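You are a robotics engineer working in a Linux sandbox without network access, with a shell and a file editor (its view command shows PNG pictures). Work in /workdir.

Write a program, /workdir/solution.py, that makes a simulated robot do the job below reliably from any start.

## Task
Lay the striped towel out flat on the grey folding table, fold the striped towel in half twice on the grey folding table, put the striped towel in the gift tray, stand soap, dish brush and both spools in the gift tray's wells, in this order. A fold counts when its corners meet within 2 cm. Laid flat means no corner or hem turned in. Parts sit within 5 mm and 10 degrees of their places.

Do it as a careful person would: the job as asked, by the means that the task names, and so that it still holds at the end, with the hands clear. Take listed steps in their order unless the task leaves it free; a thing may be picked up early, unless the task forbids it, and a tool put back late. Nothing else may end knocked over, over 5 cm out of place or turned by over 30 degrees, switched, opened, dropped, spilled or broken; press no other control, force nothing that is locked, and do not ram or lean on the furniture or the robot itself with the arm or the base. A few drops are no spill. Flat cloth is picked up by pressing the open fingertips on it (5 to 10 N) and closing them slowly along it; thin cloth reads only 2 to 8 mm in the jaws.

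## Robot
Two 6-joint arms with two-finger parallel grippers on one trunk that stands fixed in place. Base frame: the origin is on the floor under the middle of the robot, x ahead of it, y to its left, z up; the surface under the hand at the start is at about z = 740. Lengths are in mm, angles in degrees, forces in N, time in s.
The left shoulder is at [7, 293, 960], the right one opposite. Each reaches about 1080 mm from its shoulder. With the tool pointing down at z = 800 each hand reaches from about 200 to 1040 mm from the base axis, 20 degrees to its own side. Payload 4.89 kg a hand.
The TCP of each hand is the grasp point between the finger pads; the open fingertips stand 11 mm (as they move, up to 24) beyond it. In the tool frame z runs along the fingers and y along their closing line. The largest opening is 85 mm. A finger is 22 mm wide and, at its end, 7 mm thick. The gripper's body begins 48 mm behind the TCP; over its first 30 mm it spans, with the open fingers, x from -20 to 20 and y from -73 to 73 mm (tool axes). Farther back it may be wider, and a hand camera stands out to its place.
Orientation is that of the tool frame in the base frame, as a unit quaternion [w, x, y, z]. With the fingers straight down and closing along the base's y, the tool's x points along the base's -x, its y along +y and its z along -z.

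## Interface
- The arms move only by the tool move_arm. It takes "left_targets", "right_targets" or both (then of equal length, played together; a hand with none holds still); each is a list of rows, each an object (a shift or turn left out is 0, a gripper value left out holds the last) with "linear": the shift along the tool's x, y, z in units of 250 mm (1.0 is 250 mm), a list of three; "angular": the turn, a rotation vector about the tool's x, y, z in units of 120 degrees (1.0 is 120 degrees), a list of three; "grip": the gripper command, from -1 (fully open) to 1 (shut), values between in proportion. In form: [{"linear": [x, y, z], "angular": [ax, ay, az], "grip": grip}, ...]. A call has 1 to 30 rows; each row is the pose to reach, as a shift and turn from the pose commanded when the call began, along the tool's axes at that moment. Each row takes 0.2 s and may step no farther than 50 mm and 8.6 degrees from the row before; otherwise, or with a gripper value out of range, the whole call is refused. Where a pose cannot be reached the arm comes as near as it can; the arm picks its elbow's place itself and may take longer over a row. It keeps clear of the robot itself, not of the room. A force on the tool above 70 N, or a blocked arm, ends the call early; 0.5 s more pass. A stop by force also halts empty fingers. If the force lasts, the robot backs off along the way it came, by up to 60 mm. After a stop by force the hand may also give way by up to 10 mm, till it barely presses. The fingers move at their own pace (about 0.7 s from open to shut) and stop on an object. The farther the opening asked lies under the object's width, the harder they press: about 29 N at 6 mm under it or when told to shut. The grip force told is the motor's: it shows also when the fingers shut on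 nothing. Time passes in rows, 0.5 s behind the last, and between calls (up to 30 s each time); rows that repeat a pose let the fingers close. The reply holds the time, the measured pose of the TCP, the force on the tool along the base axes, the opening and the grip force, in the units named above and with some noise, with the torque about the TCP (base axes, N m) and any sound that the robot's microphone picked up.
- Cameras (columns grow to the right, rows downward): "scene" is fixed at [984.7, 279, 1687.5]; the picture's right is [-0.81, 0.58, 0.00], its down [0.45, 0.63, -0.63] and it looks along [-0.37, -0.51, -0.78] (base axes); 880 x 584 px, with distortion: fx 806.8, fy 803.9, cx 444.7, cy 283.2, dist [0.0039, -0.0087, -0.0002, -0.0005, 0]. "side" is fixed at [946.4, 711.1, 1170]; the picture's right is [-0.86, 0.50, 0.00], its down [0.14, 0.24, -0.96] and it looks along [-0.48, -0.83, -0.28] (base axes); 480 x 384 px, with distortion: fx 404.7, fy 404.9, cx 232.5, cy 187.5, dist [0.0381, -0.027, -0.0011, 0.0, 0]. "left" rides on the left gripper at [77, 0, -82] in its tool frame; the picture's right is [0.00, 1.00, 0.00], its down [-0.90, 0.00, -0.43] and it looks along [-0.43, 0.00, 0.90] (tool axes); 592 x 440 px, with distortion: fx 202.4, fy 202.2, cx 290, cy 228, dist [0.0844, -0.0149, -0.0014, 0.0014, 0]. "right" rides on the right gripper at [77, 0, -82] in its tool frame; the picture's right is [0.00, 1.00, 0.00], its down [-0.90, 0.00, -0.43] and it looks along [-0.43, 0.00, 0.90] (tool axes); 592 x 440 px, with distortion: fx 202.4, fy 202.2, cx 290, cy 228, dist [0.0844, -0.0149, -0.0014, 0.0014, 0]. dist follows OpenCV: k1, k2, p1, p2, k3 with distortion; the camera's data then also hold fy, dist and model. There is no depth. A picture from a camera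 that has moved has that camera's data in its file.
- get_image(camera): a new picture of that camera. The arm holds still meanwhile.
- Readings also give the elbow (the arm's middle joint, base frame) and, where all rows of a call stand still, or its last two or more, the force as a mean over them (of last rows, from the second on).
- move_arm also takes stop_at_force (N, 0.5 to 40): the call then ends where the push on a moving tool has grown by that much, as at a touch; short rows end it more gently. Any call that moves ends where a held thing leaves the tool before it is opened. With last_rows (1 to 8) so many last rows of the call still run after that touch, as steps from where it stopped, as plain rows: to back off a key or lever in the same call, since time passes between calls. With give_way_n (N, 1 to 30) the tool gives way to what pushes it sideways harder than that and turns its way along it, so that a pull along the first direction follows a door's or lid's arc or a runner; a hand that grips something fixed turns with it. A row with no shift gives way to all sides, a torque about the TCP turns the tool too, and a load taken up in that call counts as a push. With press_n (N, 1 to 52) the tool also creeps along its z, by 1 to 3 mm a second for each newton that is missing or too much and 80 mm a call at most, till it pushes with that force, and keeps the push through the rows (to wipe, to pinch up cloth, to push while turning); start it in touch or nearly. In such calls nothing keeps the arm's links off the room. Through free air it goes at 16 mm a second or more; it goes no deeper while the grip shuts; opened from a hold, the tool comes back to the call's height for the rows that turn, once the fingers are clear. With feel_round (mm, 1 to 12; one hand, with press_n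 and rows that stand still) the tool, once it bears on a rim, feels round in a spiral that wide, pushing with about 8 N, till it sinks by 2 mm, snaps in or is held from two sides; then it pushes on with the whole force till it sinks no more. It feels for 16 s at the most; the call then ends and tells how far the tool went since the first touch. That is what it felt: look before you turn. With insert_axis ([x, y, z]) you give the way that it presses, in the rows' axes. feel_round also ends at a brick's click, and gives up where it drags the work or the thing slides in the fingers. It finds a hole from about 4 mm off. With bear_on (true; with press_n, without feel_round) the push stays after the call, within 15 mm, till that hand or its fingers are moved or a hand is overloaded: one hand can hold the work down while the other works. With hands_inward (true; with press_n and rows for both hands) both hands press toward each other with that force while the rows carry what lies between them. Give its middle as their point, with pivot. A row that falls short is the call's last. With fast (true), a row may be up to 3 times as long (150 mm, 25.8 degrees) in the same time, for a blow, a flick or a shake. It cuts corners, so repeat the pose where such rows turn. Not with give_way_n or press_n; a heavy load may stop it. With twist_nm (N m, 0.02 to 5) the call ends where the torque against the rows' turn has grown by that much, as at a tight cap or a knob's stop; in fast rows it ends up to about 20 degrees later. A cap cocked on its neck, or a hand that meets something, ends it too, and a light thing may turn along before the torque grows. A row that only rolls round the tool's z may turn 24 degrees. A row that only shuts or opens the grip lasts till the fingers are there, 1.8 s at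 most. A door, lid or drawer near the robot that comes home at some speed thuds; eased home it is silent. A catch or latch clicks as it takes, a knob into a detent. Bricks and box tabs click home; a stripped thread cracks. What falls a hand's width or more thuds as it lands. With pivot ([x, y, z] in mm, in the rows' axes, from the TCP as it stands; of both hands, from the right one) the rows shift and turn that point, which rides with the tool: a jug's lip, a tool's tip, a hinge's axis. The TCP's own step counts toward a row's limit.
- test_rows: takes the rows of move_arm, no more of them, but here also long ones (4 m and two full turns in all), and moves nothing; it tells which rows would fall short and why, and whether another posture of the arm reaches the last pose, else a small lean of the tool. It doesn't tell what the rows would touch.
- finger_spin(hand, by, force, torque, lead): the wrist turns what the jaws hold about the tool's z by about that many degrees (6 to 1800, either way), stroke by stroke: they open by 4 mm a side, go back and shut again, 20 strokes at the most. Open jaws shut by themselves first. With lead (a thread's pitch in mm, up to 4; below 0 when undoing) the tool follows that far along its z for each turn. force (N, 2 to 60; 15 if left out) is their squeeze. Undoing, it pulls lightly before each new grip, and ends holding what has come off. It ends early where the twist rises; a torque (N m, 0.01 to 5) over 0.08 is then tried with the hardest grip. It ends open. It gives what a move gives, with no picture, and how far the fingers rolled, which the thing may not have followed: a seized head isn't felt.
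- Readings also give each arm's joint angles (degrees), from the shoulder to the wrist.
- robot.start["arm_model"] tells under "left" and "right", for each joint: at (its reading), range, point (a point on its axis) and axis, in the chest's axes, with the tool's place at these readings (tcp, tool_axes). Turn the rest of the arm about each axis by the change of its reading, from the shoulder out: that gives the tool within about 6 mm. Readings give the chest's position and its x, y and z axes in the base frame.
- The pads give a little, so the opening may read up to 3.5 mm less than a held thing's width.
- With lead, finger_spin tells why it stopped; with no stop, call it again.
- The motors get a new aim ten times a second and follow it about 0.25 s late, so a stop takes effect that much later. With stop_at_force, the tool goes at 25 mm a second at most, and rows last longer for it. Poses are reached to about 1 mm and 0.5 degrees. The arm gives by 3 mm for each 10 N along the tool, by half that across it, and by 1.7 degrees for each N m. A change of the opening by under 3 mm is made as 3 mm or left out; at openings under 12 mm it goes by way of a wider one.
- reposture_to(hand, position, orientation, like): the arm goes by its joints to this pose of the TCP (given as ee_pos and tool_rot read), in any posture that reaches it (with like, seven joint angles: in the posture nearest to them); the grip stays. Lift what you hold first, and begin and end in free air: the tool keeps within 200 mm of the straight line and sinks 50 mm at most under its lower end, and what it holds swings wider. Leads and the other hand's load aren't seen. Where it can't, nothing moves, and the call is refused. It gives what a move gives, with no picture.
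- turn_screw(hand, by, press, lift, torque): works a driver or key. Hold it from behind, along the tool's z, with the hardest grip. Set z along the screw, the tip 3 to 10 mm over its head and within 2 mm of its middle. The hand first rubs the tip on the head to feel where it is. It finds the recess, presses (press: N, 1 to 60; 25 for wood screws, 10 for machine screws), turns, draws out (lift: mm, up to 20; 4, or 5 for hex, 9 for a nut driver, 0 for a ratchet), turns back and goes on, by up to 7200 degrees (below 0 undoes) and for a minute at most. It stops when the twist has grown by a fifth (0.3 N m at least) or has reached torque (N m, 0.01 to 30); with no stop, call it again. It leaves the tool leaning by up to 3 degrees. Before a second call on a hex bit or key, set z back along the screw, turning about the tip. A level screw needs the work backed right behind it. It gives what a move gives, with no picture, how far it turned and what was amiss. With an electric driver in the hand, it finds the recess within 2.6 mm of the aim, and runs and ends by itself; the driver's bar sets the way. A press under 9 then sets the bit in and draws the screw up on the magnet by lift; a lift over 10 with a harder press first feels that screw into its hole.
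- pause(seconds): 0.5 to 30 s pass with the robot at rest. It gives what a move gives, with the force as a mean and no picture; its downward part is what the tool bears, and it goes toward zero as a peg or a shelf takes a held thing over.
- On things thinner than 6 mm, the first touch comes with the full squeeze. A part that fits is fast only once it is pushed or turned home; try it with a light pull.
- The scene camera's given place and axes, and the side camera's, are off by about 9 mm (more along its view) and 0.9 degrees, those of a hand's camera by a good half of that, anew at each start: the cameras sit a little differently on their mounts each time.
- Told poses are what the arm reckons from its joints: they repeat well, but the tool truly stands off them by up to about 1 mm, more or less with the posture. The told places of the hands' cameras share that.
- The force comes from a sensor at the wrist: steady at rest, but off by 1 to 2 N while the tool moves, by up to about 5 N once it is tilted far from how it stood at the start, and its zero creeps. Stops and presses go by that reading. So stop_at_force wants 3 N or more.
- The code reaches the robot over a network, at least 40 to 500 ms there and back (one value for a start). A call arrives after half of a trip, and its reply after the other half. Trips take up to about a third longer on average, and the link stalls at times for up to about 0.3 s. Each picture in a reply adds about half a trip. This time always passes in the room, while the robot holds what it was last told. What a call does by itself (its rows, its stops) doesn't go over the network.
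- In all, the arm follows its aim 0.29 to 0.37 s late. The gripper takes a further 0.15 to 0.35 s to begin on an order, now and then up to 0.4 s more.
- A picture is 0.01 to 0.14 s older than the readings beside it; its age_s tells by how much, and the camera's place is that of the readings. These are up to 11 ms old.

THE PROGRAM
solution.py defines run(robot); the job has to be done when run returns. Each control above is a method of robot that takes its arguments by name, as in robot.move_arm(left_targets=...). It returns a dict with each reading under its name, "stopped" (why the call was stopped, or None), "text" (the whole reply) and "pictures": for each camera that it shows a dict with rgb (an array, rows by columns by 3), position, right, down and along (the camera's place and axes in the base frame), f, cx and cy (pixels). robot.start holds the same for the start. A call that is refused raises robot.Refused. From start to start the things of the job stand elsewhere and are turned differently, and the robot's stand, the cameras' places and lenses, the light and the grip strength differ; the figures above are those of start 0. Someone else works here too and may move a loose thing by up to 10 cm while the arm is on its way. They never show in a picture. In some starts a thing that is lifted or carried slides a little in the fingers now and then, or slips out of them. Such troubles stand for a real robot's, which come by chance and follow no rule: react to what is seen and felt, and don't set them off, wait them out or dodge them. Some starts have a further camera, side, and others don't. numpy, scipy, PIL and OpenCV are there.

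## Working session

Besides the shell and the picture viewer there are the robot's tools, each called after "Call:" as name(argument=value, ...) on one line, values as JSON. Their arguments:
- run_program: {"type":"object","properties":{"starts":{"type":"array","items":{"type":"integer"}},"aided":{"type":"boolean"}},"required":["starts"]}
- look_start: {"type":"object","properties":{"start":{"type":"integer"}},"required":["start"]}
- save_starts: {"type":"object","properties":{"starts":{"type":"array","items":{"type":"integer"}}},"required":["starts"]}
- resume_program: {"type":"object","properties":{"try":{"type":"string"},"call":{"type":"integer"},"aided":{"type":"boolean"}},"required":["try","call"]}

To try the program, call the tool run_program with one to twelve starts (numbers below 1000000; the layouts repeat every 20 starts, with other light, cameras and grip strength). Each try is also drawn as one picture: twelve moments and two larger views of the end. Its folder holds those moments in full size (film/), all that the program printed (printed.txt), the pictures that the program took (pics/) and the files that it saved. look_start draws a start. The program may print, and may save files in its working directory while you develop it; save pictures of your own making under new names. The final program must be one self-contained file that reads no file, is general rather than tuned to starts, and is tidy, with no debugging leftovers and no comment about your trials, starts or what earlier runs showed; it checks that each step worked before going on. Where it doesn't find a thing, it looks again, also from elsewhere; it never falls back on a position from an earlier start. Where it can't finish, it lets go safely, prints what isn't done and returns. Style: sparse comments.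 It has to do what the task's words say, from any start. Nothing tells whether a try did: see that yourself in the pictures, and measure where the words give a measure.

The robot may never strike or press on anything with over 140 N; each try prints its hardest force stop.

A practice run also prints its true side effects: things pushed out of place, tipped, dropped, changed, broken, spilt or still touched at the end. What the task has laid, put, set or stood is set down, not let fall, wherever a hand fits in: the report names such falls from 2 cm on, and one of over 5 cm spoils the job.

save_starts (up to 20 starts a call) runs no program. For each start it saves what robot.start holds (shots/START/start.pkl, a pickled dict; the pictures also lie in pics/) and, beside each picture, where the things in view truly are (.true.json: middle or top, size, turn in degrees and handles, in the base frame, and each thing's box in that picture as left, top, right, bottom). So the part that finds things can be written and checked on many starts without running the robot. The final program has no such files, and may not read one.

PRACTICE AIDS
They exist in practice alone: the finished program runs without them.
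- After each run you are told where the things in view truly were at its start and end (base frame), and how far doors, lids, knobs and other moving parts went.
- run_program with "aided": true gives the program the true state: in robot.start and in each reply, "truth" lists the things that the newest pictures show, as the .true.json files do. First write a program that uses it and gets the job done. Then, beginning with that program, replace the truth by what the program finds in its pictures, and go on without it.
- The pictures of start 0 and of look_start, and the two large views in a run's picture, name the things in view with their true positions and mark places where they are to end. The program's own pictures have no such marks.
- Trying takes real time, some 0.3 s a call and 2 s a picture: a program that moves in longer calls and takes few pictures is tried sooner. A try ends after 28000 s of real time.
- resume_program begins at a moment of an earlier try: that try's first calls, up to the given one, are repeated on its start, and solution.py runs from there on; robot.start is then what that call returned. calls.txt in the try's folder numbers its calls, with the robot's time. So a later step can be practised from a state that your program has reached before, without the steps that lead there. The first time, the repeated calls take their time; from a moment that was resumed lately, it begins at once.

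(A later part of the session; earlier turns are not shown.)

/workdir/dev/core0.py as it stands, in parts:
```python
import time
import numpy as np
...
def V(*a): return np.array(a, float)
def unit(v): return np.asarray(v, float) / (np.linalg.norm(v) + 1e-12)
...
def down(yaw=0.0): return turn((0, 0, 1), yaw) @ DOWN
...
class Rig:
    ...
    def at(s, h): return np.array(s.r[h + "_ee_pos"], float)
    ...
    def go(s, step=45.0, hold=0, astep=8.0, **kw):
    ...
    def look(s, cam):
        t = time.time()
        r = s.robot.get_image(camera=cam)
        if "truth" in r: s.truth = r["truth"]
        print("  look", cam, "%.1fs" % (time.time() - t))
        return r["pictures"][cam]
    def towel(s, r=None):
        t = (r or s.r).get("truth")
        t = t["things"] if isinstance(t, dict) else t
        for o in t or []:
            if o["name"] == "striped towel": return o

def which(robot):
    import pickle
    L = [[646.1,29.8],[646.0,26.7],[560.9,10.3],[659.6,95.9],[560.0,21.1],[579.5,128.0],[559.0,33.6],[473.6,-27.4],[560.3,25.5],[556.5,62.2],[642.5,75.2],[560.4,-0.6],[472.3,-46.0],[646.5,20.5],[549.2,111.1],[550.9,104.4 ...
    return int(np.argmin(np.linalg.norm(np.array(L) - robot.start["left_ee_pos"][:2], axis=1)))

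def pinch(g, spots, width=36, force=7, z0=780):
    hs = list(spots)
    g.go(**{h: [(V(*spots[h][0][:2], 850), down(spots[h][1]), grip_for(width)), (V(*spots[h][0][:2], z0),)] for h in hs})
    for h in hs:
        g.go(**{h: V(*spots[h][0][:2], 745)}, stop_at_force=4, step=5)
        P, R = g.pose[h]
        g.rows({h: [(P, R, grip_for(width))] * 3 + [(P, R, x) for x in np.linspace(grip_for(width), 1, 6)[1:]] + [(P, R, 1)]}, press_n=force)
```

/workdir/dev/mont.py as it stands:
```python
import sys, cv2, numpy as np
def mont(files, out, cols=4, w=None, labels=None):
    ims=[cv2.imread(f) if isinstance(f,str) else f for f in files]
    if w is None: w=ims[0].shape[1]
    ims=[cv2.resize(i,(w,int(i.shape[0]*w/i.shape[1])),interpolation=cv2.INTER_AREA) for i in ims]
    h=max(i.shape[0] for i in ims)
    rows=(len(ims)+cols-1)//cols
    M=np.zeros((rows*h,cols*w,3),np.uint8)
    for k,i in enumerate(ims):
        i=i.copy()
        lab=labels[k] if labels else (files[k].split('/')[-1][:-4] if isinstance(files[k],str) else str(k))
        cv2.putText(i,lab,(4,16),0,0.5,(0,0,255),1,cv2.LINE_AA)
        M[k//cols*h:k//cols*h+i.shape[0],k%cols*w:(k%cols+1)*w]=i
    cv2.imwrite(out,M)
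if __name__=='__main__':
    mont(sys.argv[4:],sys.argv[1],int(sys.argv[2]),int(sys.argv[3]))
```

Call:
run_program(starts=[1,3,4], aided=true)

```text
start 1: the program ran to its end; ended at 19 s after 12 calls; force stops 0; side effects: towel is still touched; picture: runs/003_start1/film.png
truly, at the start (base frame, mm): striped towel middle [583.0, 37.0, 765.0], its own corners [[544.0, 165.0, 741.0], [637.0, 73.0, 741.0], [491.0, -15.0, 760.0], [664.0, 56.0, 741.0]], 21% lying open; grey folding table top [738.0, 103.0, 740.0], turned -90.0 degrees; gift tray top [558.0, -262.0, 745.0], turned -90.0 degrees; round soap middle [782.0, -384.0, 757.0], turned -3.0 degrees; dish brush middle [697.0, -489.0, 771.0], turned 167.0 degrees; yarn spool middle [510.0, -518.0, 765.0], turned 41.0 degrees; yarn spool middle [568.0, -479.0, 765.0], turned 11.0 degrees; gift tray middle [592.0, -262.0, 752.0], turned -90.0 degrees
truly, at the end (base frame, mm): striped towel middle [627.0, 81.0, 1031.0], its own corners [[586.0, 127.0, 1225.0], [617.0, 143.0, 901.0], [555.0, 78.0, 867.0], [585.0, 68.0, 1012.0]], 11% lying open; grey folding table top [738.0, 103.0, 740.0], turned -90.0 degrees; gift tray top [558.0, -262.0, 745.0], turned -90.0 degrees; round soap middle [782.0, -384.0, 757.0], turned -3.0 degrees; dish brush middle [697.0, -489.0, 771.0], turned 167.0 degrees; yarn spool middle [510.0, -518.0, 765.0], turned 41.0 degrees; yarn spool middle [568.0, -479.0, 765.0], turned 11.0 degrees; gift tray middle [592.0, -262.0, 752.0], turned -90.0 degrees
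  [2.4|2.3s] n=8 {} None l p[564.9 143.3 779.9] e[-0.3 -0.5 -0.1] f[ 0.4 -0.1  0.3] w29.9 gf0
  [4.2|5.2s] n=7 {'stop_at_force': 4} stopped in row 5 (left hand): the force on the tool changed by as much as was asked; the commanded pose now lies on the row's line, as far along as the tool got l p[565.8 143.3 766.1] e[ 0.6 -0.5 21.1] f[-0.1 -0.2  2.2] w29.9 gf1
  [8.2|10.7s] n=9 {'press_n': 7} None l p[565.8 143.6 766.6] e[0.  0.3 0.5] f[-1.2  1.2  7.6] w2.1 gf31
  look left 2.3s
  [10.3|4.6s] n=4 {} None l p[564.9 143.4 848. ] e[-0.3 -0.4 -2. ] f[-0.3 -0.1 -0.4] w2.1 gf31
  look scene 1.8s
{'name': 'striped towel', 'centre': [586.0, 38.0, 772.0], 'corners': [[491.0, -15.0, 759.0], [588.0, -75.0, 765.0], [669.0, 49.0, 741.0], [549.0, 172.0, 826.0]], 'top_z': 838.0, 'own_corners': [[549.0, 172.0, 826.0], [637.0, 73.0, 741.0], [491.0, -15.0, 759.0], [669.0, 49.0, 741.0]], 'lies_open': 0.21}
  [13.7|9.2s] n=11 {} None l p[ 601.9   98.7 1247. ] e[ 1.9 -1.3 -3. ] f[ 0.2  0.1 -0.3] w2.1 gf31
{'name': 'striped towel', 'centre': [624.0, 68.0, 1032.0], 'corners': [[546.0, 36.0, 872.0], [600.0, 1.0, 911.0], [699.0, 133.0, 905.0], [587.0, 127.0, 1225.0]], 'top_z': 1232.0, 'own_corners': [[587.0, 127.0, 1225.0], [699.0, 133.0, 905.0], [546.0, 36.0, 872.0], [578.0, 54.0, 1014.0]], 'lies_open': 0.11}
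  [17.4|6.8s] n=14 {} None r p[ 600.2 -149.8 1020. ] e[0.2 0.2 0. ] f[ 0.6 -1.4  0.8] w85.1 gf0
{'name': 'striped towel', 'centre': [628.0, 81.0, 1031.0], 'corners': [[556.0, 89.0, 867.0], [615.0, 26.0, 1011.0], [692.0, 65.0, 985.0], [664.0, 137.0, 898.0]], 'top_z': 1232.0, 'own_corners': [[586.0, 127.0, 1225.0], [627.0, 145.0, 901.0], [556.0, 89.0, 867.0], [585.0, 69.0, 1012.0]], 'lies_open': 0.11}
  look scene 2.3s
  look right 2.1s
  look left 1.5s
  look side 1.0s

start 3: the program ran to its end; ended at 17 s after 12 calls; force stops 0; side effects: none; picture: runs/003_start3/film.png
truly, at the start (base frame, mm): striped towel middle [665.0, 2.0, 764.0], its own corners [[622.0, 120.0, 741.0], [712.0, 42.0, 741.0], [582.0, -105.0, 763.0], [713.0, 42.0, 743.0]], 25% lying open; grey folding table top [788.0, 103.0, 740.0], turned -90.0 degrees; gift tray top [608.0, -262.0, 745.0], turned -90.0 degrees; round soap middle [809.0, -458.0, 757.0], turned 72.0 degrees; dish brush middle [586.0, -489.0, 771.0], turned -163.0 degrees; yarn spool middle [507.0, -483.0, 765.0], turned -162.0 degrees; yarn spool middle [728.0, -487.0, 765.0], turned -148.0 degrees; gift tray middle [642.0, -262.0, 752.0], turned -90.0 degrees
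truly, at the end (base frame, mm): striped towel middle [665.0, 4.0, 759.0], its own corners [[626.0, 140.0, 741.0], [712.0, 42.0, 741.0], [583.0, -107.0, 764.0], [716.0, 41.0, 741.0]], 26% lying open; grey folding table top [788.0, 103.0, 740.0], turned -90.0 degrees; gift tray top [608.0, -262.0, 745.0], turned -90.0 degrees; round soap middle [809.0, -458.0, 757.0], turned 72.0 degrees; dish brush middle [586.0, -489.0, 771.0], turned -163.0 degrees; yarn spool middle [507.0, -483.0, 765.0], turned -162.0 degrees; yarn spool middle [728.0, -487.0, 765.0], turned -148.0 degrees; gift tray middle [642.0, -262.0, 752.0], turned -90.0 degrees
  [1.7|1.8s] n=5 {} None l p[643.3  98.7 780.2] e[ 0.1 -0.1  0.2] f[0.4 0.3 1. ] w30.0 gf0
  [3.3|3.4s] n=7 {'stop_at_force': 4} stopped in row 5 (left hand): the force on the tool changed by as much as was asked; the commanded pose now lies on the row's line, as far along as the tool got l p[643.7  98.6 767.2] e[ 0.5 -0.2 22.2] f[-0.1 -0.1  1.4] w30.4 gf0
  [7.5|8.4s] n=9 {'press_n': 7} None l p[643.6  98.3 767.1] e[-0.1 -0.3 -0.1] f[-0.3 -2.1  6.6] w0.0 gf14
  look left 1.9s
  [9.2|3.1s] n=4 {} None l p[643.8  99.  846.3] e[ 0.6  0.2 -3.7] f[-0.4 -0.5 -0.6] w0.0 gf15
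  look scene 1.4s
{'name': 'striped towel', 'centre': [665.0, 4.0, 759.0], 'corners': [[583.0, -107.0, 764.0], [688.0, -114.0, 749.0], [687.0, 113.0, 741.0], [626.0, 140.0, 741.0]], 'top_z': 802.0, 'own_corners': [[626.0, 140.0, 741.0], [712.0, 42.0, 741.0], [583.0, -107.0, 764.0], [716.0, 41.0, 741.0]], 'lies_open': 0.26}
  [12.3|1.8s] n=11 {} None l p[ 602.    99.1 1246.7] e[ 2.  -0.9 -3.3] f[-0.1  0.  -0.7] w0.0 gf14
{'name': 'striped towel', 'centre': [665.0, 4.0, 759.0], 'corners': [[583.0, -107.0, 764.0], [688.0, -114.0, 749.0], [687.0, 113.0, 741.0], [626.0, 140.0, 741.0]], 'top_z': 802.0, 'own_corners': [[626.0, 140.0, 741.0], [712.0, 42.0, 741.0], [583.0, -107.0, 764.0], [716.0, 41.0, 741.0]], 'lies_open': 0.26}
  [15.8|2.0s] n=14 {} None r p[ 600.4 -150.  1020.3] e[0.4 0.  0.3] f[ 1.9  1.1 -2.5] w85.3 gf0
{'name': 'striped towel', 'centre': [665.0, 4.0, 759.0], 'corners': [[583.0, -107.0, 764.0], [688.0, -114.0, 749.0], [687.0, 113.0, 741.0], [626.0, 140.0, 741.0]], 'top_z': 802.0, 'own_corners': [[626.0, 140.0, 741.0], [712.0, 42.0, 741.0], [583.0, -107.0, 764.0], [716.0, 41.0, 741.0]], 'lies_open': 0.26}
  look scene 1.5s
  look right 1.7s
  look left 0.8s
  look side 0.5s

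start 4: the program ran to its end; ended at 16 s after 12 calls; force stops 0; side effects: towel is still touched; picture: runs/003_start4/film.png
truly, at the start (base frame, mm): striped towel middle [488.0, 21.0, 760.0], its own corners [[451.0, 143.0, 741.0], [535.0, 72.0, 741.0], [397.0, -31.0, 762.0], [589.0, 65.0, 741.0]], 27% lying open; grey folding table top [688.0, 103.0, 740.0], turned -90.0 degrees; gift tray top [508.0, -262.0, 745.0], turned -90.0 degrees; round soap middle [761.0, -429.0, 757.0], turned 94.0 degrees; dish brush middle [665.0, -501.0, 771.0], turned 72.0 degrees; yarn spool middle [390.0, -474.0, 765.0], turned 177.0 degrees; yarn spool middle [509.0, -494.0, 765.0], turned 98.0 degrees; gift tray middle [542.0, -262.0, 752.0], turned -90.0 degrees
truly, at the end (base frame, mm): striped towel middle [594.0, 92.0, 1026.0], its own corners [[573.0, 68.0, 1190.0], [615.0, 138.0, 873.0], [532.0, 108.0, 811.0], [582.0, 52.0, 1032.0]], 9% lying open; grey folding table top [688.0, 103.0, 740.0], turned -90.0 degrees; gift tray top [508.0, -262.0, 745.0], turned -90.0 degrees; round soap middle [761.0, -429.0, 757.0], turned 94.0 degrees; dish brush middle [665.0, -501.0, 771.0], turned 72.0 degrees; yarn spool middle [390.0, -474.0, 765.0], turned 177.0 degrees; yarn spool middle [509.0, -494.0, 765.0], turned 98.0 degrees; gift tray middle [542.0, -262.0, 752.0], turned -90.0 degrees
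  [2.4|2.5s] n=8 {} None l p[472.2 121.6 779.9] e[-0.  -0.2 -0.1] f[-0.1  0.  -0.1] w30.4 gf0
  [3.9|3.1s] n=7 {'stop_at_force': 4} stopped in row 5 (left hand): the force on the tool changed by as much as was asked; the commanded pose now lies on the row's line, as far along as the tool got l p[472.6 121.3 768.3] e[ 0.4 -0.5 23.3] f[-0.9  0.8  2.2] w30.4 gf0
  [7.6|8.2s] n=9 {'press_n': 7} None l p[472.4 121.3 768.4] e[-0.2  0.   0.1] f[-1.3  0.1  6. ] w1.6 gf31
  look left 1.6s
  [9.3|4.0s] n=4 {} None l p[472.3 122.4 848. ] e[ 0.1  0.6 -2. ] f[-0.1  0.3 -0.4] w1.6 gf31
  look scene 1.4s
{'name': 'striped towel', 'centre': [485.0, 23.0, 763.0], 'corners': [[404.0, -79.0, 747.0], [501.0, -85.0, 741.0], [592.0, 65.0, 741.0], [440.0, 132.0, 792.0]], 'top_z': 841.0, 'own_corners': [[430.0, 95.0, 796.0], [533.0, 75.0, 741.0], [394.0, -32.0, 763.0], [592.0, 65.0, 741.0]], 'lies_open': 0.27}
  [12.3|8.4s] n=11 {} None l p[ 599.8  101.7 1247.7] e[-0.2  1.7 -2.3] f[-0.3  0.  -0.4] w1.6 gf31
{'name': 'striped towel', 'centre': [596.0, 90.0, 1027.0], 'corners': [[534.0, 93.0, 897.0], [582.0, 42.0, 978.0], [644.0, 48.0, 1029.0], [608.0, 139.0, 835.0]], 'top_z': 1239.0, 'own_corners': [[571.0, 68.0, 1191.0], [623.0, 110.0, 871.0], [565.0, 124.0, 811.0], [579.0, 48.0, 1033.0]], 'lies_open': 0.08}
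  [16.0|6.6s] n=14 {} None r p[ 600.3 -149.6 1020.2] e[0.3 0.4 0.2] f[ 2.3 -2.6 -1.1] w85.2 gf0
{'name': 'striped towel', 'centre': [594.0, 92.0, 1026.0], 'corners': [[535.0, 111.0, 811.0], [534.0, 64.0, 909.0], [649.0, 61.0, 1028.0], [615.0, 137.0, 873.0]], 'top_z': 1239.0, 'own_corners': [[572.0, 68.0, 1190.0], [615.0, 137.0, 873.0], [535.0, 111.0, 811.0], [582.0, 50.0, 1032.0]], 'lies_open': 0.09}
  look scene 1.8s
  look right 1.4s
  look left 1.1s
  look side 0.7s
```

```bash
ls /workdir/runs
```

```text
002_start1
003_start1
003_start3
003_start4
```

```bash
cd /workdir; python3 dev/mont.py view/a.png 4 490 $(for s in 1 3 4; do ls runs/003_start$s/pics/*.png | grep -v 000_ | grep -v side | awk 'NR!=2'; done)
```

```text
(no output)
```

View /workdir/view/a.png

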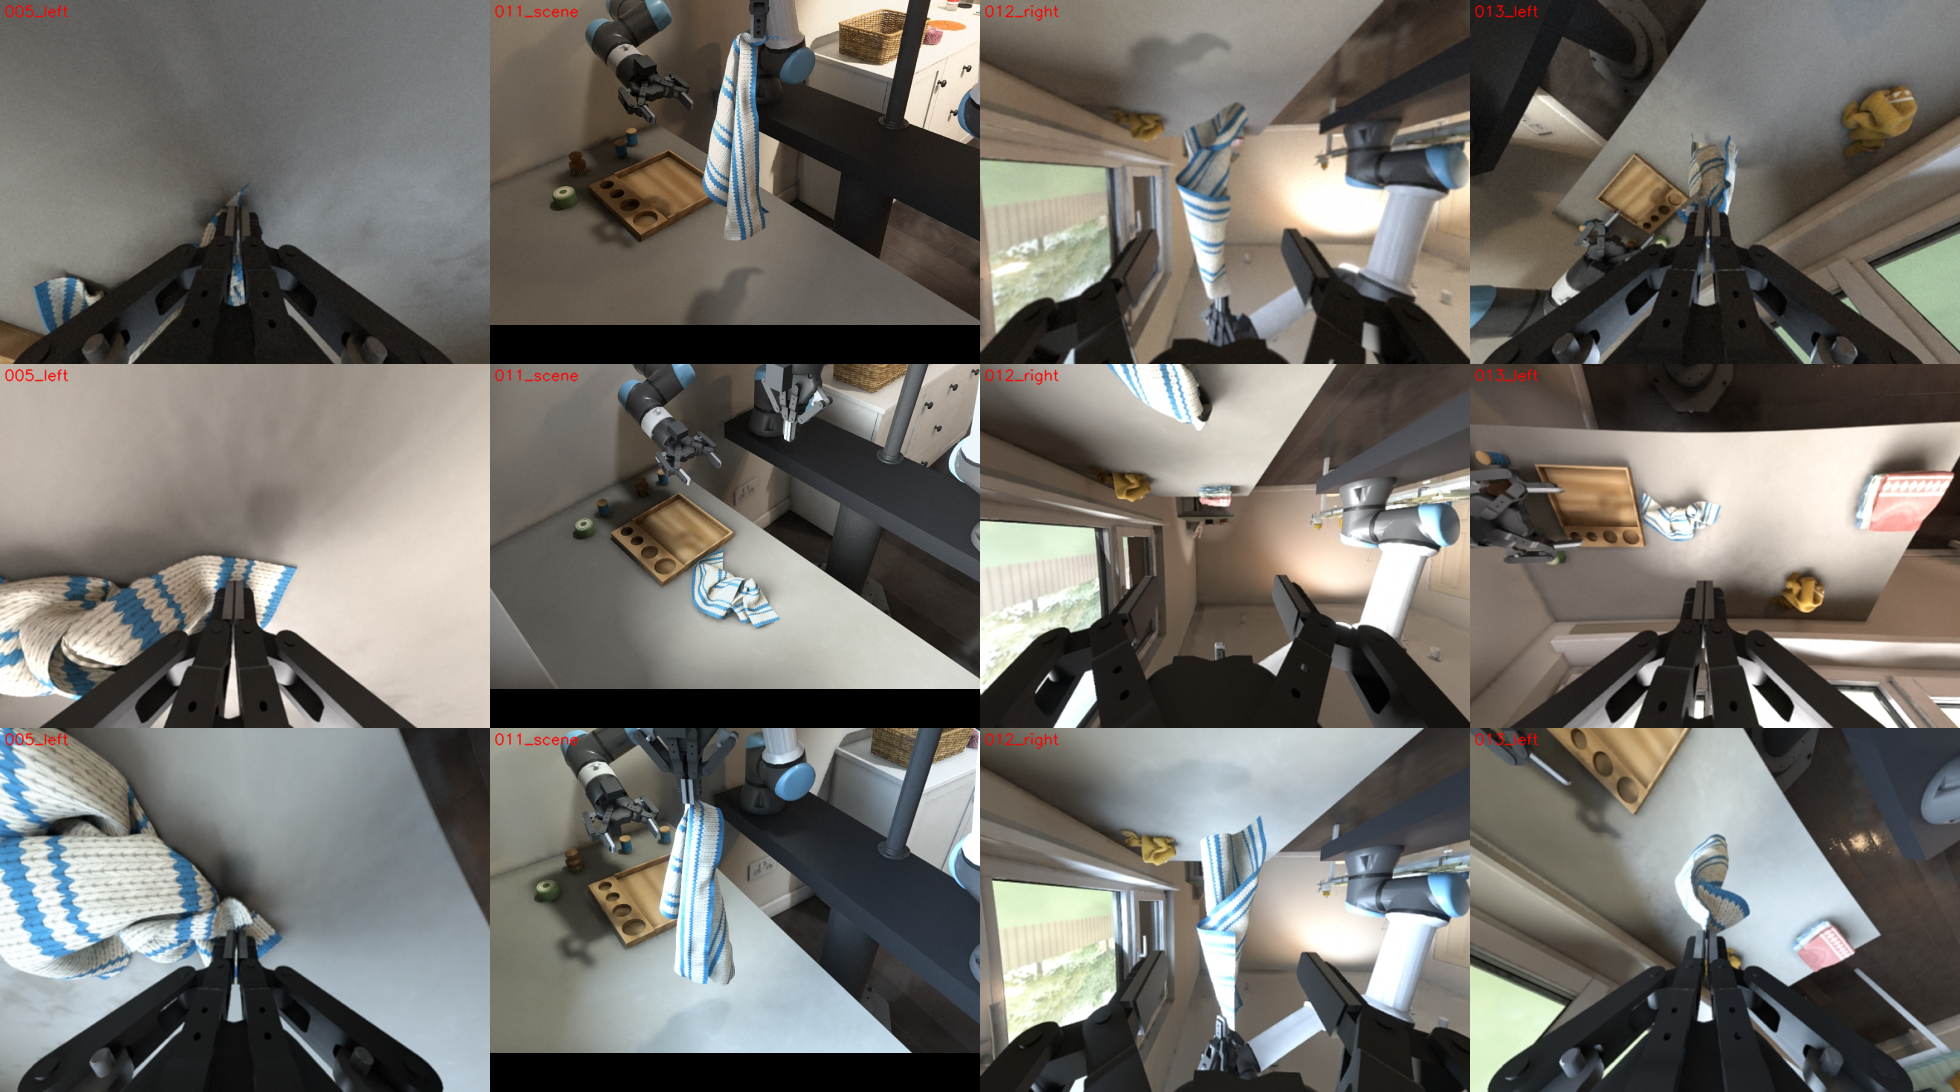

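```bash
cd /workdir; cat > dev/e1.py <<'E'
def run(robot):
    g = Rig(robot)
    k = which(robot)
    tw = g.towel()
    C = np.array(tw["own_corners"]); m = np.array(tw["centre"])
    p = C[0, :2] + 35 * unit(V(0.6, -0.8))
    pinch(g, {"left": (p, 35)}, 40)
    g.go(left=V(p[0], p[1] + 40, 800), step=25)
    print(g.towel())
    C = np.array(g.towel()["own_corners"])
    q = C[3, :2] + 35 * unit((m - C[3])[:2])
    g.go(right=V(q[0], q[1] - 150, 1000))
    g.look("right")
    pinch(g, {"right": (q, -45)}, 50, z0=800)
    g.look("right")
    g.go(left=V(p[0], p[1] + 60, 900), right=V(*q, 900), step=30)
    g.go(left=(V(720, 240, 1160), down(0)), right=(V(720, 60, 1160), down(0)))
    print(g.towel())
    g.look("scene")
    g.go(left=V(720, 300, 1160), right=V(720, 0, 1160), step=5, stop_at_force=3)
    print(g.towel())
    g.look("scene")
    l, r = g.pose["left"][0][1], g.pose["right"][0][1]
    path = [(820, 1160), (820, 1100), (480, 775)]
    g.go(left=[V(x, l, z) for x, z in path], right=[V(x, r, z) for x, z in path], step=30)
    print(g.towel())
    g.look("scene")
    g.go(left=(None, None, 0), right=(None, None, 0), hold=3)
    g.go(left=V(480, l, 1000), right=V(480, r, 1000))
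    print(g.towel())
    g.go(left=(V(600, 150, 1000), None, -1), right=V(450, -300, 1000))
    g.look("scene"); g.look("left")
E
cat dev/core0.py dev/e1.py > solution.py
```

```text
(no output)
```

Call:
run_program(starts=[1,2,4], aided=true)

```text
start 1: the program ran to its end; ended at 40 s after 22 calls; force stops 0; side effects: none; picture: runs/004_start1/film.png
truly, at the start (base frame, mm): striped towel middle [583.0, 37.0, 765.0], its own corners [[544.0, 165.0, 741.0], [637.0, 73.0, 741.0], [491.0, -15.0, 760.0], [664.0, 56.0, 741.0]], 21% lying open; grey folding table top [738.0, 103.0, 740.0], turned -90.0 degrees; gift tray top [558.0, -262.0, 745.0], turned -90.0 degrees; round soap middle [782.0, -384.0, 757.0], turned -3.0 degrees; dish brush middle [697.0, -489.0, 771.0], turned 167.0 degrees; yarn spool middle [510.0, -518.0, 765.0], turned 41.0 degrees; yarn spool middle [568.0, -479.0, 765.0], turned 11.0 degrees; gift tray middle [592.0, -262.0, 752.0], turned -90.0 degrees
truly, at the end (base frame, mm): striped towel middle [769.0, 265.0, 757.0], its own corners [[669.0, 205.0, 741.0], [780.0, 225.0, 741.0], [738.0, 346.0, 741.0], [659.0, 269.0, 748.0]], 24% lying open; grey folding table top [738.0, 103.0, 740.0], turned -90.0 degrees; gift tray top [558.0, -262.0, 745.0], turned -90.0 degrees; round soap middle [782.0, -384.0, 757.0], turned -3.0 degrees; dish brush middle [697.0, -489.0, 771.0], turned 167.0 degrees; yarn spool middle [510.0, -518.0, 765.0], turned 41.0 degrees; yarn spool middle [568.0, -479.0, 765.0], turned 11.0 degrees; gift tray middle [592.0, -262.0, 752.0], turned -90.0 degrees
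.3 -0.6] w2.1 gf26 r p[643.1  58.2 897.3] e[-2.4  2.3 -2.7] f[ 0.3  0.2 -0.6] w0.0 gf22
  [25.1|7.6s] n=7 {} None l p[ 721.9  240.5 1153.8] e[ 1.9  0.5 -6.2] f[-0.1  0.  -0.9] w2.1 gf26 r p[ 709.4   65.5 1140. ] e[-10.6   5.5 -20. ] f[-0.1 -0.3 -0.1] w0.0 gf22
{'name': 'striped towel', 'centre': [727.0, 228.0, 924.0], 'corners': [[671.0, 279.0, 909.0], [687.0, 164.0, 807.0], [760.0, 174.0, 786.0], [757.0, 278.0, 741.0]], 'top_z': 1140.0, 'own_corners': [[718.0, 245.0, 1119.0], [687.0, 164.0, 807.0], [709.0, 296.0, 741.0], [705.0, 296.0, 918.0]], 'lies_open': 0.12}
  look scene 1.9s
  [29.2|8.7s] n=14 {'stop_at_force': 3} None l p[ 720.2  299.7 1160. ] e[ 0.2 -0.3  0. ] f[ 0.2  0.  -0.2] w2.1 gf26 r p[ 7.1990e+02 -3.0000e-01  1.1602e+03] e[-0.1 -0.3  0.2] f[ 0.4  0.1 -0.3] w0.0 gf22
{'name': 'striped towel', 'centre': [729.0, 292.0, 929.0], 'corners': [[629.0, 308.0, 925.0], [701.0, 235.0, 820.0], [771.0, 257.0, 790.0], [793.0, 325.0, 761.0]], 'top_z': 1146.0, 'own_corners': [[716.0, 304.0, 1126.0], [699.0, 237.0, 807.0], [697.0, 304.0, 741.0], [629.0, 308.0, 925.0]], 'lies_open': 0.09}
  look scene 1.8s
  [30.9|3.0s] n=22 {} None l p[ 770.2  299.2 1160.1] e[290.2  -0.8 385.1] f[ 0.1 -0.3 -0.2] w2.1 gf26 r p[ 7.4350e+02 -9.0000e-01  1.1593e+03] e[263.5  -0.9 384.3] f[0.  0.5 0.2] w0.0 gf22
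{'name': 'striped towel', 'centre': [785.0, 298.0, 930.0], 'corners': [[685.0, 292.0, 923.0], [797.0, 234.0, 831.0], [851.0, 295.0, 788.0], [825.0, 355.0, 757.0]], 'top_z': 1146.0, 'own_corners': [[766.0, 304.0, 1126.0], [790.0, 235.0, 804.0], [737.0, 342.0, 741.0], [685.0, 292.0, 923.0]], 'lies_open': 0.11}
  look scene 1.7s
  [33.7|5.4s] n=4 {} None l p[ 770.   299.4 1160.2] e[-0.2  0.2  0.1] f[-0.1  0.  -0.1] w42.1 gf0 r p[ 7.434e+02 -8.000e-01  1.159e+03] e[-0.1  0.1 -0.3] f[0.2 0.4 0.2] w42.3 gf0
  [36.5|1.7s] n=8 {} None l p[ 479.5  301.4 1000.5] e[-0.5  1.4  0.5] f[0.1 0.4 0.2] w42.1 gf0 r p[4.796e+02 5.000e-01 9.998e+02] e[-0.4  0.5 -0.2] f[0.3 0.  0.2] w42.3 gf0
{'name': 'striped towel', 'centre': [769.0, 265.0, 757.0], 'corners': [[659.0, 269.0, 748.0], [669.0, 199.0, 750.0], [850.0, 211.0, 741.0], [844.0, 345.0, 741.0]], 'top_z': 797.0, 'own_corners': [[669.0, 205.0, 741.0], [780.0, 225.0, 741.0], [738.0, 346.0, 741.0], [659.0, 269.0, 748.0]], 'lies_open': 0.24}
  [39.0|2.8s] n=7 {} None l p[ 599.4  150.8 1000.4] e[-0.6  0.8  0.4] f[ 0.   0.2 -0.2] w84.9 gf0 r p[ 448.8 -299.1  999.6] e[-1.2  0.9 -0.4] f[0.2 0.6 0.1] w42.3 gf0
  look scene 1.2s
  look left 0.7s

start 2: the program ran to its end; ended at 46 s after 22 calls; force stops 0; side effects: none; picture: runs/004_start2/film.png
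truly, at the start (base frame, mm): striped towel middle [537.0, 15.0, 762.0], its own corners [[460.0, 127.0, 741.0], [566.0, 61.0, 741.0], [478.0, -38.0, 756.0], [626.0, 54.0, 742.0]], 22% lying open; grey folding table top [688.0, 53.0, 740.0], turned -90.0 degrees; gift tray top [508.0, -312.0, 745.0], turned -90.0 degrees; round soap middle [749.0, -568.0, 757.0], turned 105.0 degrees; dish brush middle [601.0, -586.0, 771.0], turned -84.0 degrees; yarn spool middle [527.0, -500.0, 765.0], turned -33.0 degrees; yarn spool middle [894.0, -323.0, 765.0], turned -30.0 degrees; gift tray middle [542.0, -312.0, 752.0], turned -90.0 degrees
truly, at the end (base frame, mm): striped towel middle [786.0, 276.0, 761.0], its own corners [[890.0, 304.0, 742.0], [792.0, 331.0, 756.0], [788.0, 301.0, 745.0], [764.0, 312.0, 795.0]], 18% lying open; grey folding table top [688.0, 53.0, 740.0], turned -90.0 degrees; gift tray top [508.0, -312.0, 745.0], turned -90.0 degrees; round soap middle [749.0, -568.0, 757.0], turned 105.0 degrees; dish brush middle [601.0, -586.0, 771.0], turned -84.0 degrees; yarn spool middle [527.0, -500.0, 765.0], turned -33.0 degrees; yarn spool middle [894.0, -323.0, 765.0], turned -30.0 degrees; gift tray middle [542.0, -312.0, 752.0], turned -90.0 degrees; yellow baby jumper middle [878.0, 429.0, 765.0], its own corners (two of the hem, then the upper outer ends) [[836.0, 500.0, 742.0], [943.0, 319.0, 745.0], [929.0, 458.0, 744.0], [920.0, 457.0, 741.0]], the middle of its top edge [915.0, 486.0, 755.0], 21% lying open
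l p[ 718.7  236.4 1156.4] e[-1.3 -3.6 -3.6] f[ -1.9 -14.4  -0.7] w3.1 gf30 r p[ 712.2   63.2 1147.9] e[ -7.8   3.2 -12.1] f[ 2.7 13.8 -0.5] w2.1 gf30
{'name': 'striped towel', 'centre': [722.0, 171.0, 1004.0], 'corners': [[700.0, 63.0, 1134.0], [742.0, 54.0, 1082.0], [772.0, 268.0, 871.0], [710.0, 269.0, 859.0]], 'top_z': 1153.0, 'own_corners': [[712.0, 247.0, 1122.0], [772.0, 268.0, 871.0], [730.0, 96.0, 788.0], [733.0, 72.0, 1096.0]], 'lies_open': 0.12}
  look scene 2.5s
  [33.6|3.1s] n=13 {'stop_at_force': 3} stopped in row 2 (left hand): the force on the tool changed by as much as was asked; the commanded pose now lies on the row's line, as far along as the tool got l p[ 719.2  234.1 1156.9] e[ -0.8 -65.9  -3.1] f[-1.2 -8.1 -0.5] w3.1 gf30 r p[ 711.9   64.2 1148.7] e[ -8.1  64.2 -11.3] f[ 0.7  7.3 -0.1] w2.1 gf30
{'name': 'striped towel', 'centre': [720.0, 169.0, 1005.0], 'corners': [[700.0, 64.0, 1135.0], [743.0, 55.0, 1068.0], [763.0, 267.0, 870.0], [700.0, 267.0, 860.0]], 'top_z': 1154.0, 'own_corners': [[713.0, 245.0, 1122.0], [763.0, 267.0, 870.0], [723.0, 93.0, 790.0], [733.0, 73.0, 1097.0]], 'lies_open': 0.12}
  look scene 1.7s
  [35.2|3.2s] n=22 {} None l p[ 743.5  232.3 1157.8] e[263.5  -1.8 382.8] f[ -3.9 -13.2  -0.9] w3.1 gf30 r p[ 712.5   65.9 1147.2] e[232.5   1.7 372.2] f[ 4.6 13.3 -0.4] w2.1 gf30
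{'name': 'striped towel', 'centre': [741.0, 169.0, 1005.0], 'corners': [[700.0, 66.0, 1133.0], [744.0, 55.0, 1067.0], [813.0, 255.0, 876.0], [753.0, 268.0, 861.0]], 'top_z': 1154.0, 'own_corners': [[737.0, 243.0, 1123.0], [813.0, 255.0, 876.0], [745.0, 96.0, 787.0], [734.0, 75.0, 1095.0]], 'lies_open': 0.12}
  look scene 1.9s
  [39.9|9.4s] n=4 {} None l p[ 743.   230.  1158.9] e[-0.5 -2.3  1.1] f[0.2 0.2 0.4] w43.3 gf0 r p[ 712.6   68.8 1148.2] e[0.1 2.9 1. ] f[ 0.3  0.  -0.6] w42.0 gf0
  [42.4|1.2s] n=7 {} None l p[482.5 237.3 997.1] e[ 2.5  3.2 -2.9] f[ 0.6  0.7 -0.3] w43.3 gf0 r p[479.4  57.1 999.9] e[-0.6 -7.1 -0.1] f[ 0.5 -0.7 -1. ] w42.0 gf0
{'name': 'striped towel', 'centre': [786.0, 276.0, 761.0], 'corners': [[703.0, 282.0, 773.0], [826.0, 192.0, 748.0], [890.0, 304.0, 742.0], [735.0, 338.0, 787.0]], 'top_z': 802.0, 'own_corners': [[890.0, 304.0, 742.0], [792.0, 331.0, 756.0], [788.0, 301.0, 745.0], [764.0, 312.0, 795.0]], 'lies_open': 0.18}
  [44.9|2.1s] n=8 {} None l p[604.2 154.1 996.6] e[ 4.2  4.1 -3.4] f[ 1.2  0.4 -0.1] w85.3 gf0 r p[ 449.  -300.4  999.7] e[-1.  -0.4 -0.3] f[0.1 0.  0.1] w42.0 gf0
  look scene 1.3s
  look left 0.8s

start 4: the program ran to its end; ended at 53 s after 22 calls; force stops 0; side effects: none; picture: runs/004_start4/film.png
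truly, at the start (base frame, mm): striped towel middle [488.0, 21.0, 760.0], its own corners [[451.0, 143.0, 741.0], [535.0, 72.0, 741.0], [397.0, -31.0, 762.0], [589.0, 65.0, 741.0]], 27% lying open; grey folding table top [688.0, 103.0, 740.0], turned -90.0 degrees; gift tray top [508.0, -262.0, 745.0], turned -90.0 degrees; round soap middle [761.0, -429.0, 757.0], turned 94.0 degrees; dish brush middle [665.0, -501.0, 771.0], turned 72.0 degrees; yarn spool middle [390.0, -474.0, 765.0], turned 177.0 degrees; yarn spool middle [509.0, -494.0, 765.0], turned 98.0 degrees; gift tray middle [542.0, -262.0, 752.0], turned -90.0 degrees
truly, at the end (base frame, mm): striped towel middle [727.0, 186.0, 759.0], its own corners [[776.0, 276.0, 741.0], [818.0, 186.0, 741.0], [686.0, 78.0, 741.0], [680.0, 78.0, 758.0]], 19% lying open; grey folding table top [688.0, 103.0, 740.0], turned -90.0 degrees; gift tray top [508.0, -262.0, 745.0], turned -90.0 degrees; round soap middle [761.0, -429.0, 757.0], turned 94.0 degrees; dish brush middle [665.0, -501.0, 771.0], turned 72.0 degrees; yarn spool middle [390.0, -474.0, 765.0], turned 177.0 degrees; yarn spool middle [509.0, -494.0, 765.0], turned 98.0 degrees; gift tray middle [542.0, -262.0, 752.0], turned -90.0 degrees
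[ 718.5  230.  1156.1] e[ -1.5 -10.   -3.9] f[ -4.5 -28.6   0.4] w3.7 gf33 r p[ 704.6   73.5 1148.3] e[-15.4  13.5 -11.7] f[ 4.3 28.3 -1. ] w2.8 gf33
{'name': 'striped towel', 'centre': [705.0, 154.0, 991.0], 'corners': [[640.0, 98.0, 804.0], [725.0, 66.0, 1110.0], [772.0, 232.0, 817.0], [734.0, 265.0, 1131.0]], 'top_z': 1149.0, 'own_corners': [[734.0, 265.0, 1131.0], [772.0, 230.0, 804.0], [687.0, 56.0, 797.0], [724.0, 85.0, 1100.0]], 'lies_open': 0.1}
  look scene 1.9s
  [43.2|3.1s] n=16 {'stop_at_force': 3} stopped in row 3 (left hand): the force on the tool changed by as much as was asked; the commanded pose now lies on the row's line, as far along as the tool got l p[ 718.   226.5 1157.5] e[ -2.  -73.5  -2.5] f[ -3.2 -13.5   0.6] w2.8 gf34 r p[ 703.7   75.8 1148.3] e[-16.3  75.8 -11.7] f[ 2.4 13.  -0.1] w2.5 gf34
{'name': 'striped towel', 'centre': [702.0, 153.0, 991.0], 'corners': [[644.0, 90.0, 803.0], [709.0, 55.0, 1022.0], [772.0, 223.0, 817.0], [733.0, 260.0, 1123.0]], 'top_z': 1151.0, 'own_corners': [[733.0, 260.0, 1123.0], [771.0, 221.0, 804.0], [688.0, 46.0, 798.0], [723.0, 88.0, 1100.0]], 'lies_open': 0.1}
  look scene 1.4s
  [44.2|3.0s] n=22 {} None l p[ 742.2  224.6 1158. ] e[262.2  -1.9 383. ] f[ -6.2 -18.   -0.1] w2.8 gf34 r p[ 703.7   77.3 1147.3] e[223.7   1.5 372.3] f[ 5.5 18.1 -0.7] w2.5 gf34
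{'name': 'striped towel', 'centre': [719.0, 153.0, 991.0], 'corners': [[652.0, 99.0, 802.0], [700.0, 53.0, 1035.0], [805.0, 218.0, 819.0], [757.0, 258.0, 1125.0]], 'top_z': 1149.0, 'own_corners': [[757.0, 258.0, 1125.0], [805.0, 215.0, 807.0], [679.0, 57.0, 797.0], [722.0, 86.0, 1096.0]], 'lies_open': 0.1}
  look scene 1.3s
  [47.8|8.2s] n=4 {} None l p[ 741.5  222.3 1159.1] e[-0.7 -2.3  1.1] f[-0.9  0.6  0.3] w42.8 gf0 r p[ 704.    78.5 1148.2] e[0.3 1.2 0.9] f[-0.1  0.3 -0.1] w42.5 gf0
  [50.2|1.2s] n=7 {} None l p[483.  235.4 997.7] e[ 3.   8.9 -2.3] f[ 0.4 -0.2  0.2] w42.8 gf0 r p[ 478.8   67.4 1000.3] e[-1.2 -8.4  0.3] f[0.9 0.2 0. ] w42.5 gf0
{'name': 'striped towel', 'centre': [727.0, 186.0, 759.0], 'corners': [[629.0, 113.0, 753.0], [680.0, 78.0, 758.0], [818.0, 186.0, 741.0], [776.0, 276.0, 741.0]], 'top_z': 792.0, 'own_corners': [[776.0, 276.0, 741.0], [818.0, 186.0, 741.0], [686.0, 78.0, 741.0], [680.0, 78.0, 758.0]], 'lies_open': 0.19}
  [52.8|1.9s] n=9 {} None l p[599.6 149.2 999.8] e[-0.4 -0.8 -0.2] f[-0.2  0.3  0.6] w85.2 gf0 r p[ 449.3 -300.1  999.5] e[-0.7 -0.1 -0.5] f[ 0.4  0.1 -0.5] w42.5 gf0
  look scene 1.1s
  look left 0.5s
```

```bash
cd /workdir; python3 dev/mont.py view/a.png 7 280 $(for s in 1 2 4; do ls runs/004_start$s/pics/*.png | grep -v 000_ ; done)
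```

```text
(no output)
```

View /workdir/view/a.png

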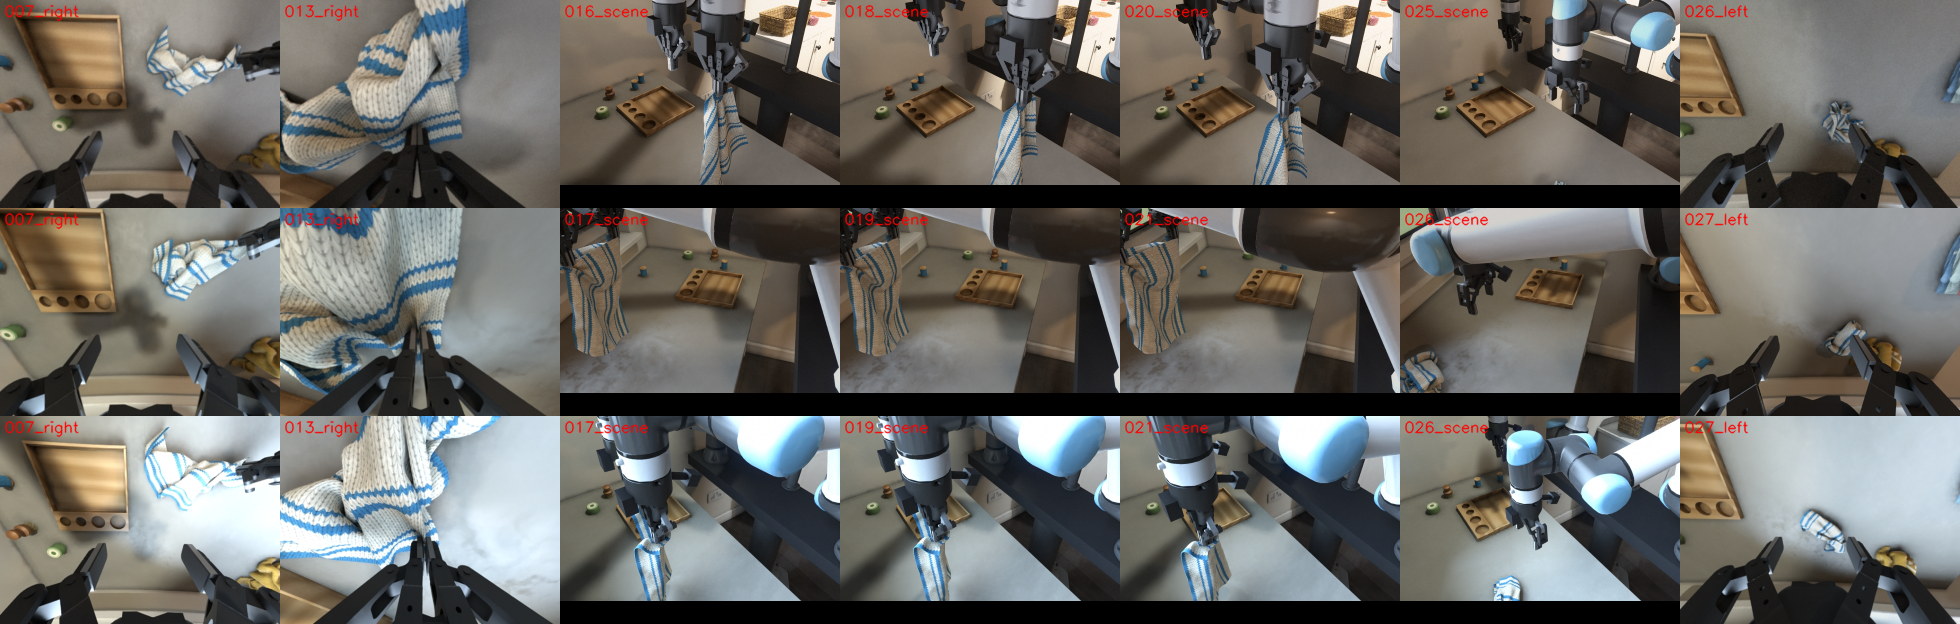

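```bash
cd /workdir; sed -i 's/^import time$/import time, numpy; numpy.set_printoptions(suppress=True, precision=1, linewidth=200)/' dev/core0.py
cat >> dev/core0.py <<'E'

def tw(g, tag=""):
    t = g.towel()
    C = np.array(t["own_corners"])
    print("TOWEL", tag, C.astype(int).tolist(), "open", t["lies_open"], "top", t["top_z"], "sides", np.linalg.norm(C - np.roll(C, -1, 0), axis=1).round())
    return C
E
cat > dev/e1.py <<'E'
def run(robot):
    g = Rig(robot)
    k = which(robot)
    C = tw(g); m = np.array(g.towel()["centre"])
    p = C[0, :2] + 35 * unit(V(0.6, -0.8))
    pinch(g, {"left": (p, 35)}, 40)
    g.go(left=V(p[0], p[1] + 40, 800), step=25)
    C = tw(g)
    q = C[3, :2] + 35 * unit((m - C[3])[:2])
    g.go(right=V(q[0], q[1] - 150, 1000))
    pinch(g, {"right": (q, -45)}, 50, z0=800)
    g.go(left=V(p[0], p[1] + 60, 900), right=V(*q, 900), step=30)
    g.go(left=(V(450, 190, 1150), down(0)), right=(V(450, 50, 1150), down(0)))
    tw(g)
    g.go(left=V(450, 270, 1150), right=V(450, -30, 1150), step=5, stop_at_force=3)
    tw(g)
    g.look("scene")
    l, r = g.at("left")[1] - 1, g.at("right")[1] + 1
    path = [(420, 1120), (520, 1020), (810, 790), (830, 775)]
    g.go(left=[V(x, l, z) for x, z in path], right=[V(x, r, z) for x, z in path], step=30)
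    tw(g)
    g.look("scene"); g.look("left"); g.look("right")
    g.go(left=(None, None, 0), right=(None, None, 0), hold=3)
    g.go(left=[V(800, l, 900), (V(650, 120, 1000), None, -1)], right=[V(800, r, 900), V(450, -300, 1000)])
    tw(g)
    g.look("left")
E
cat dev/core0.py dev/e1.py > solution.py
```

```text
(no output)
```

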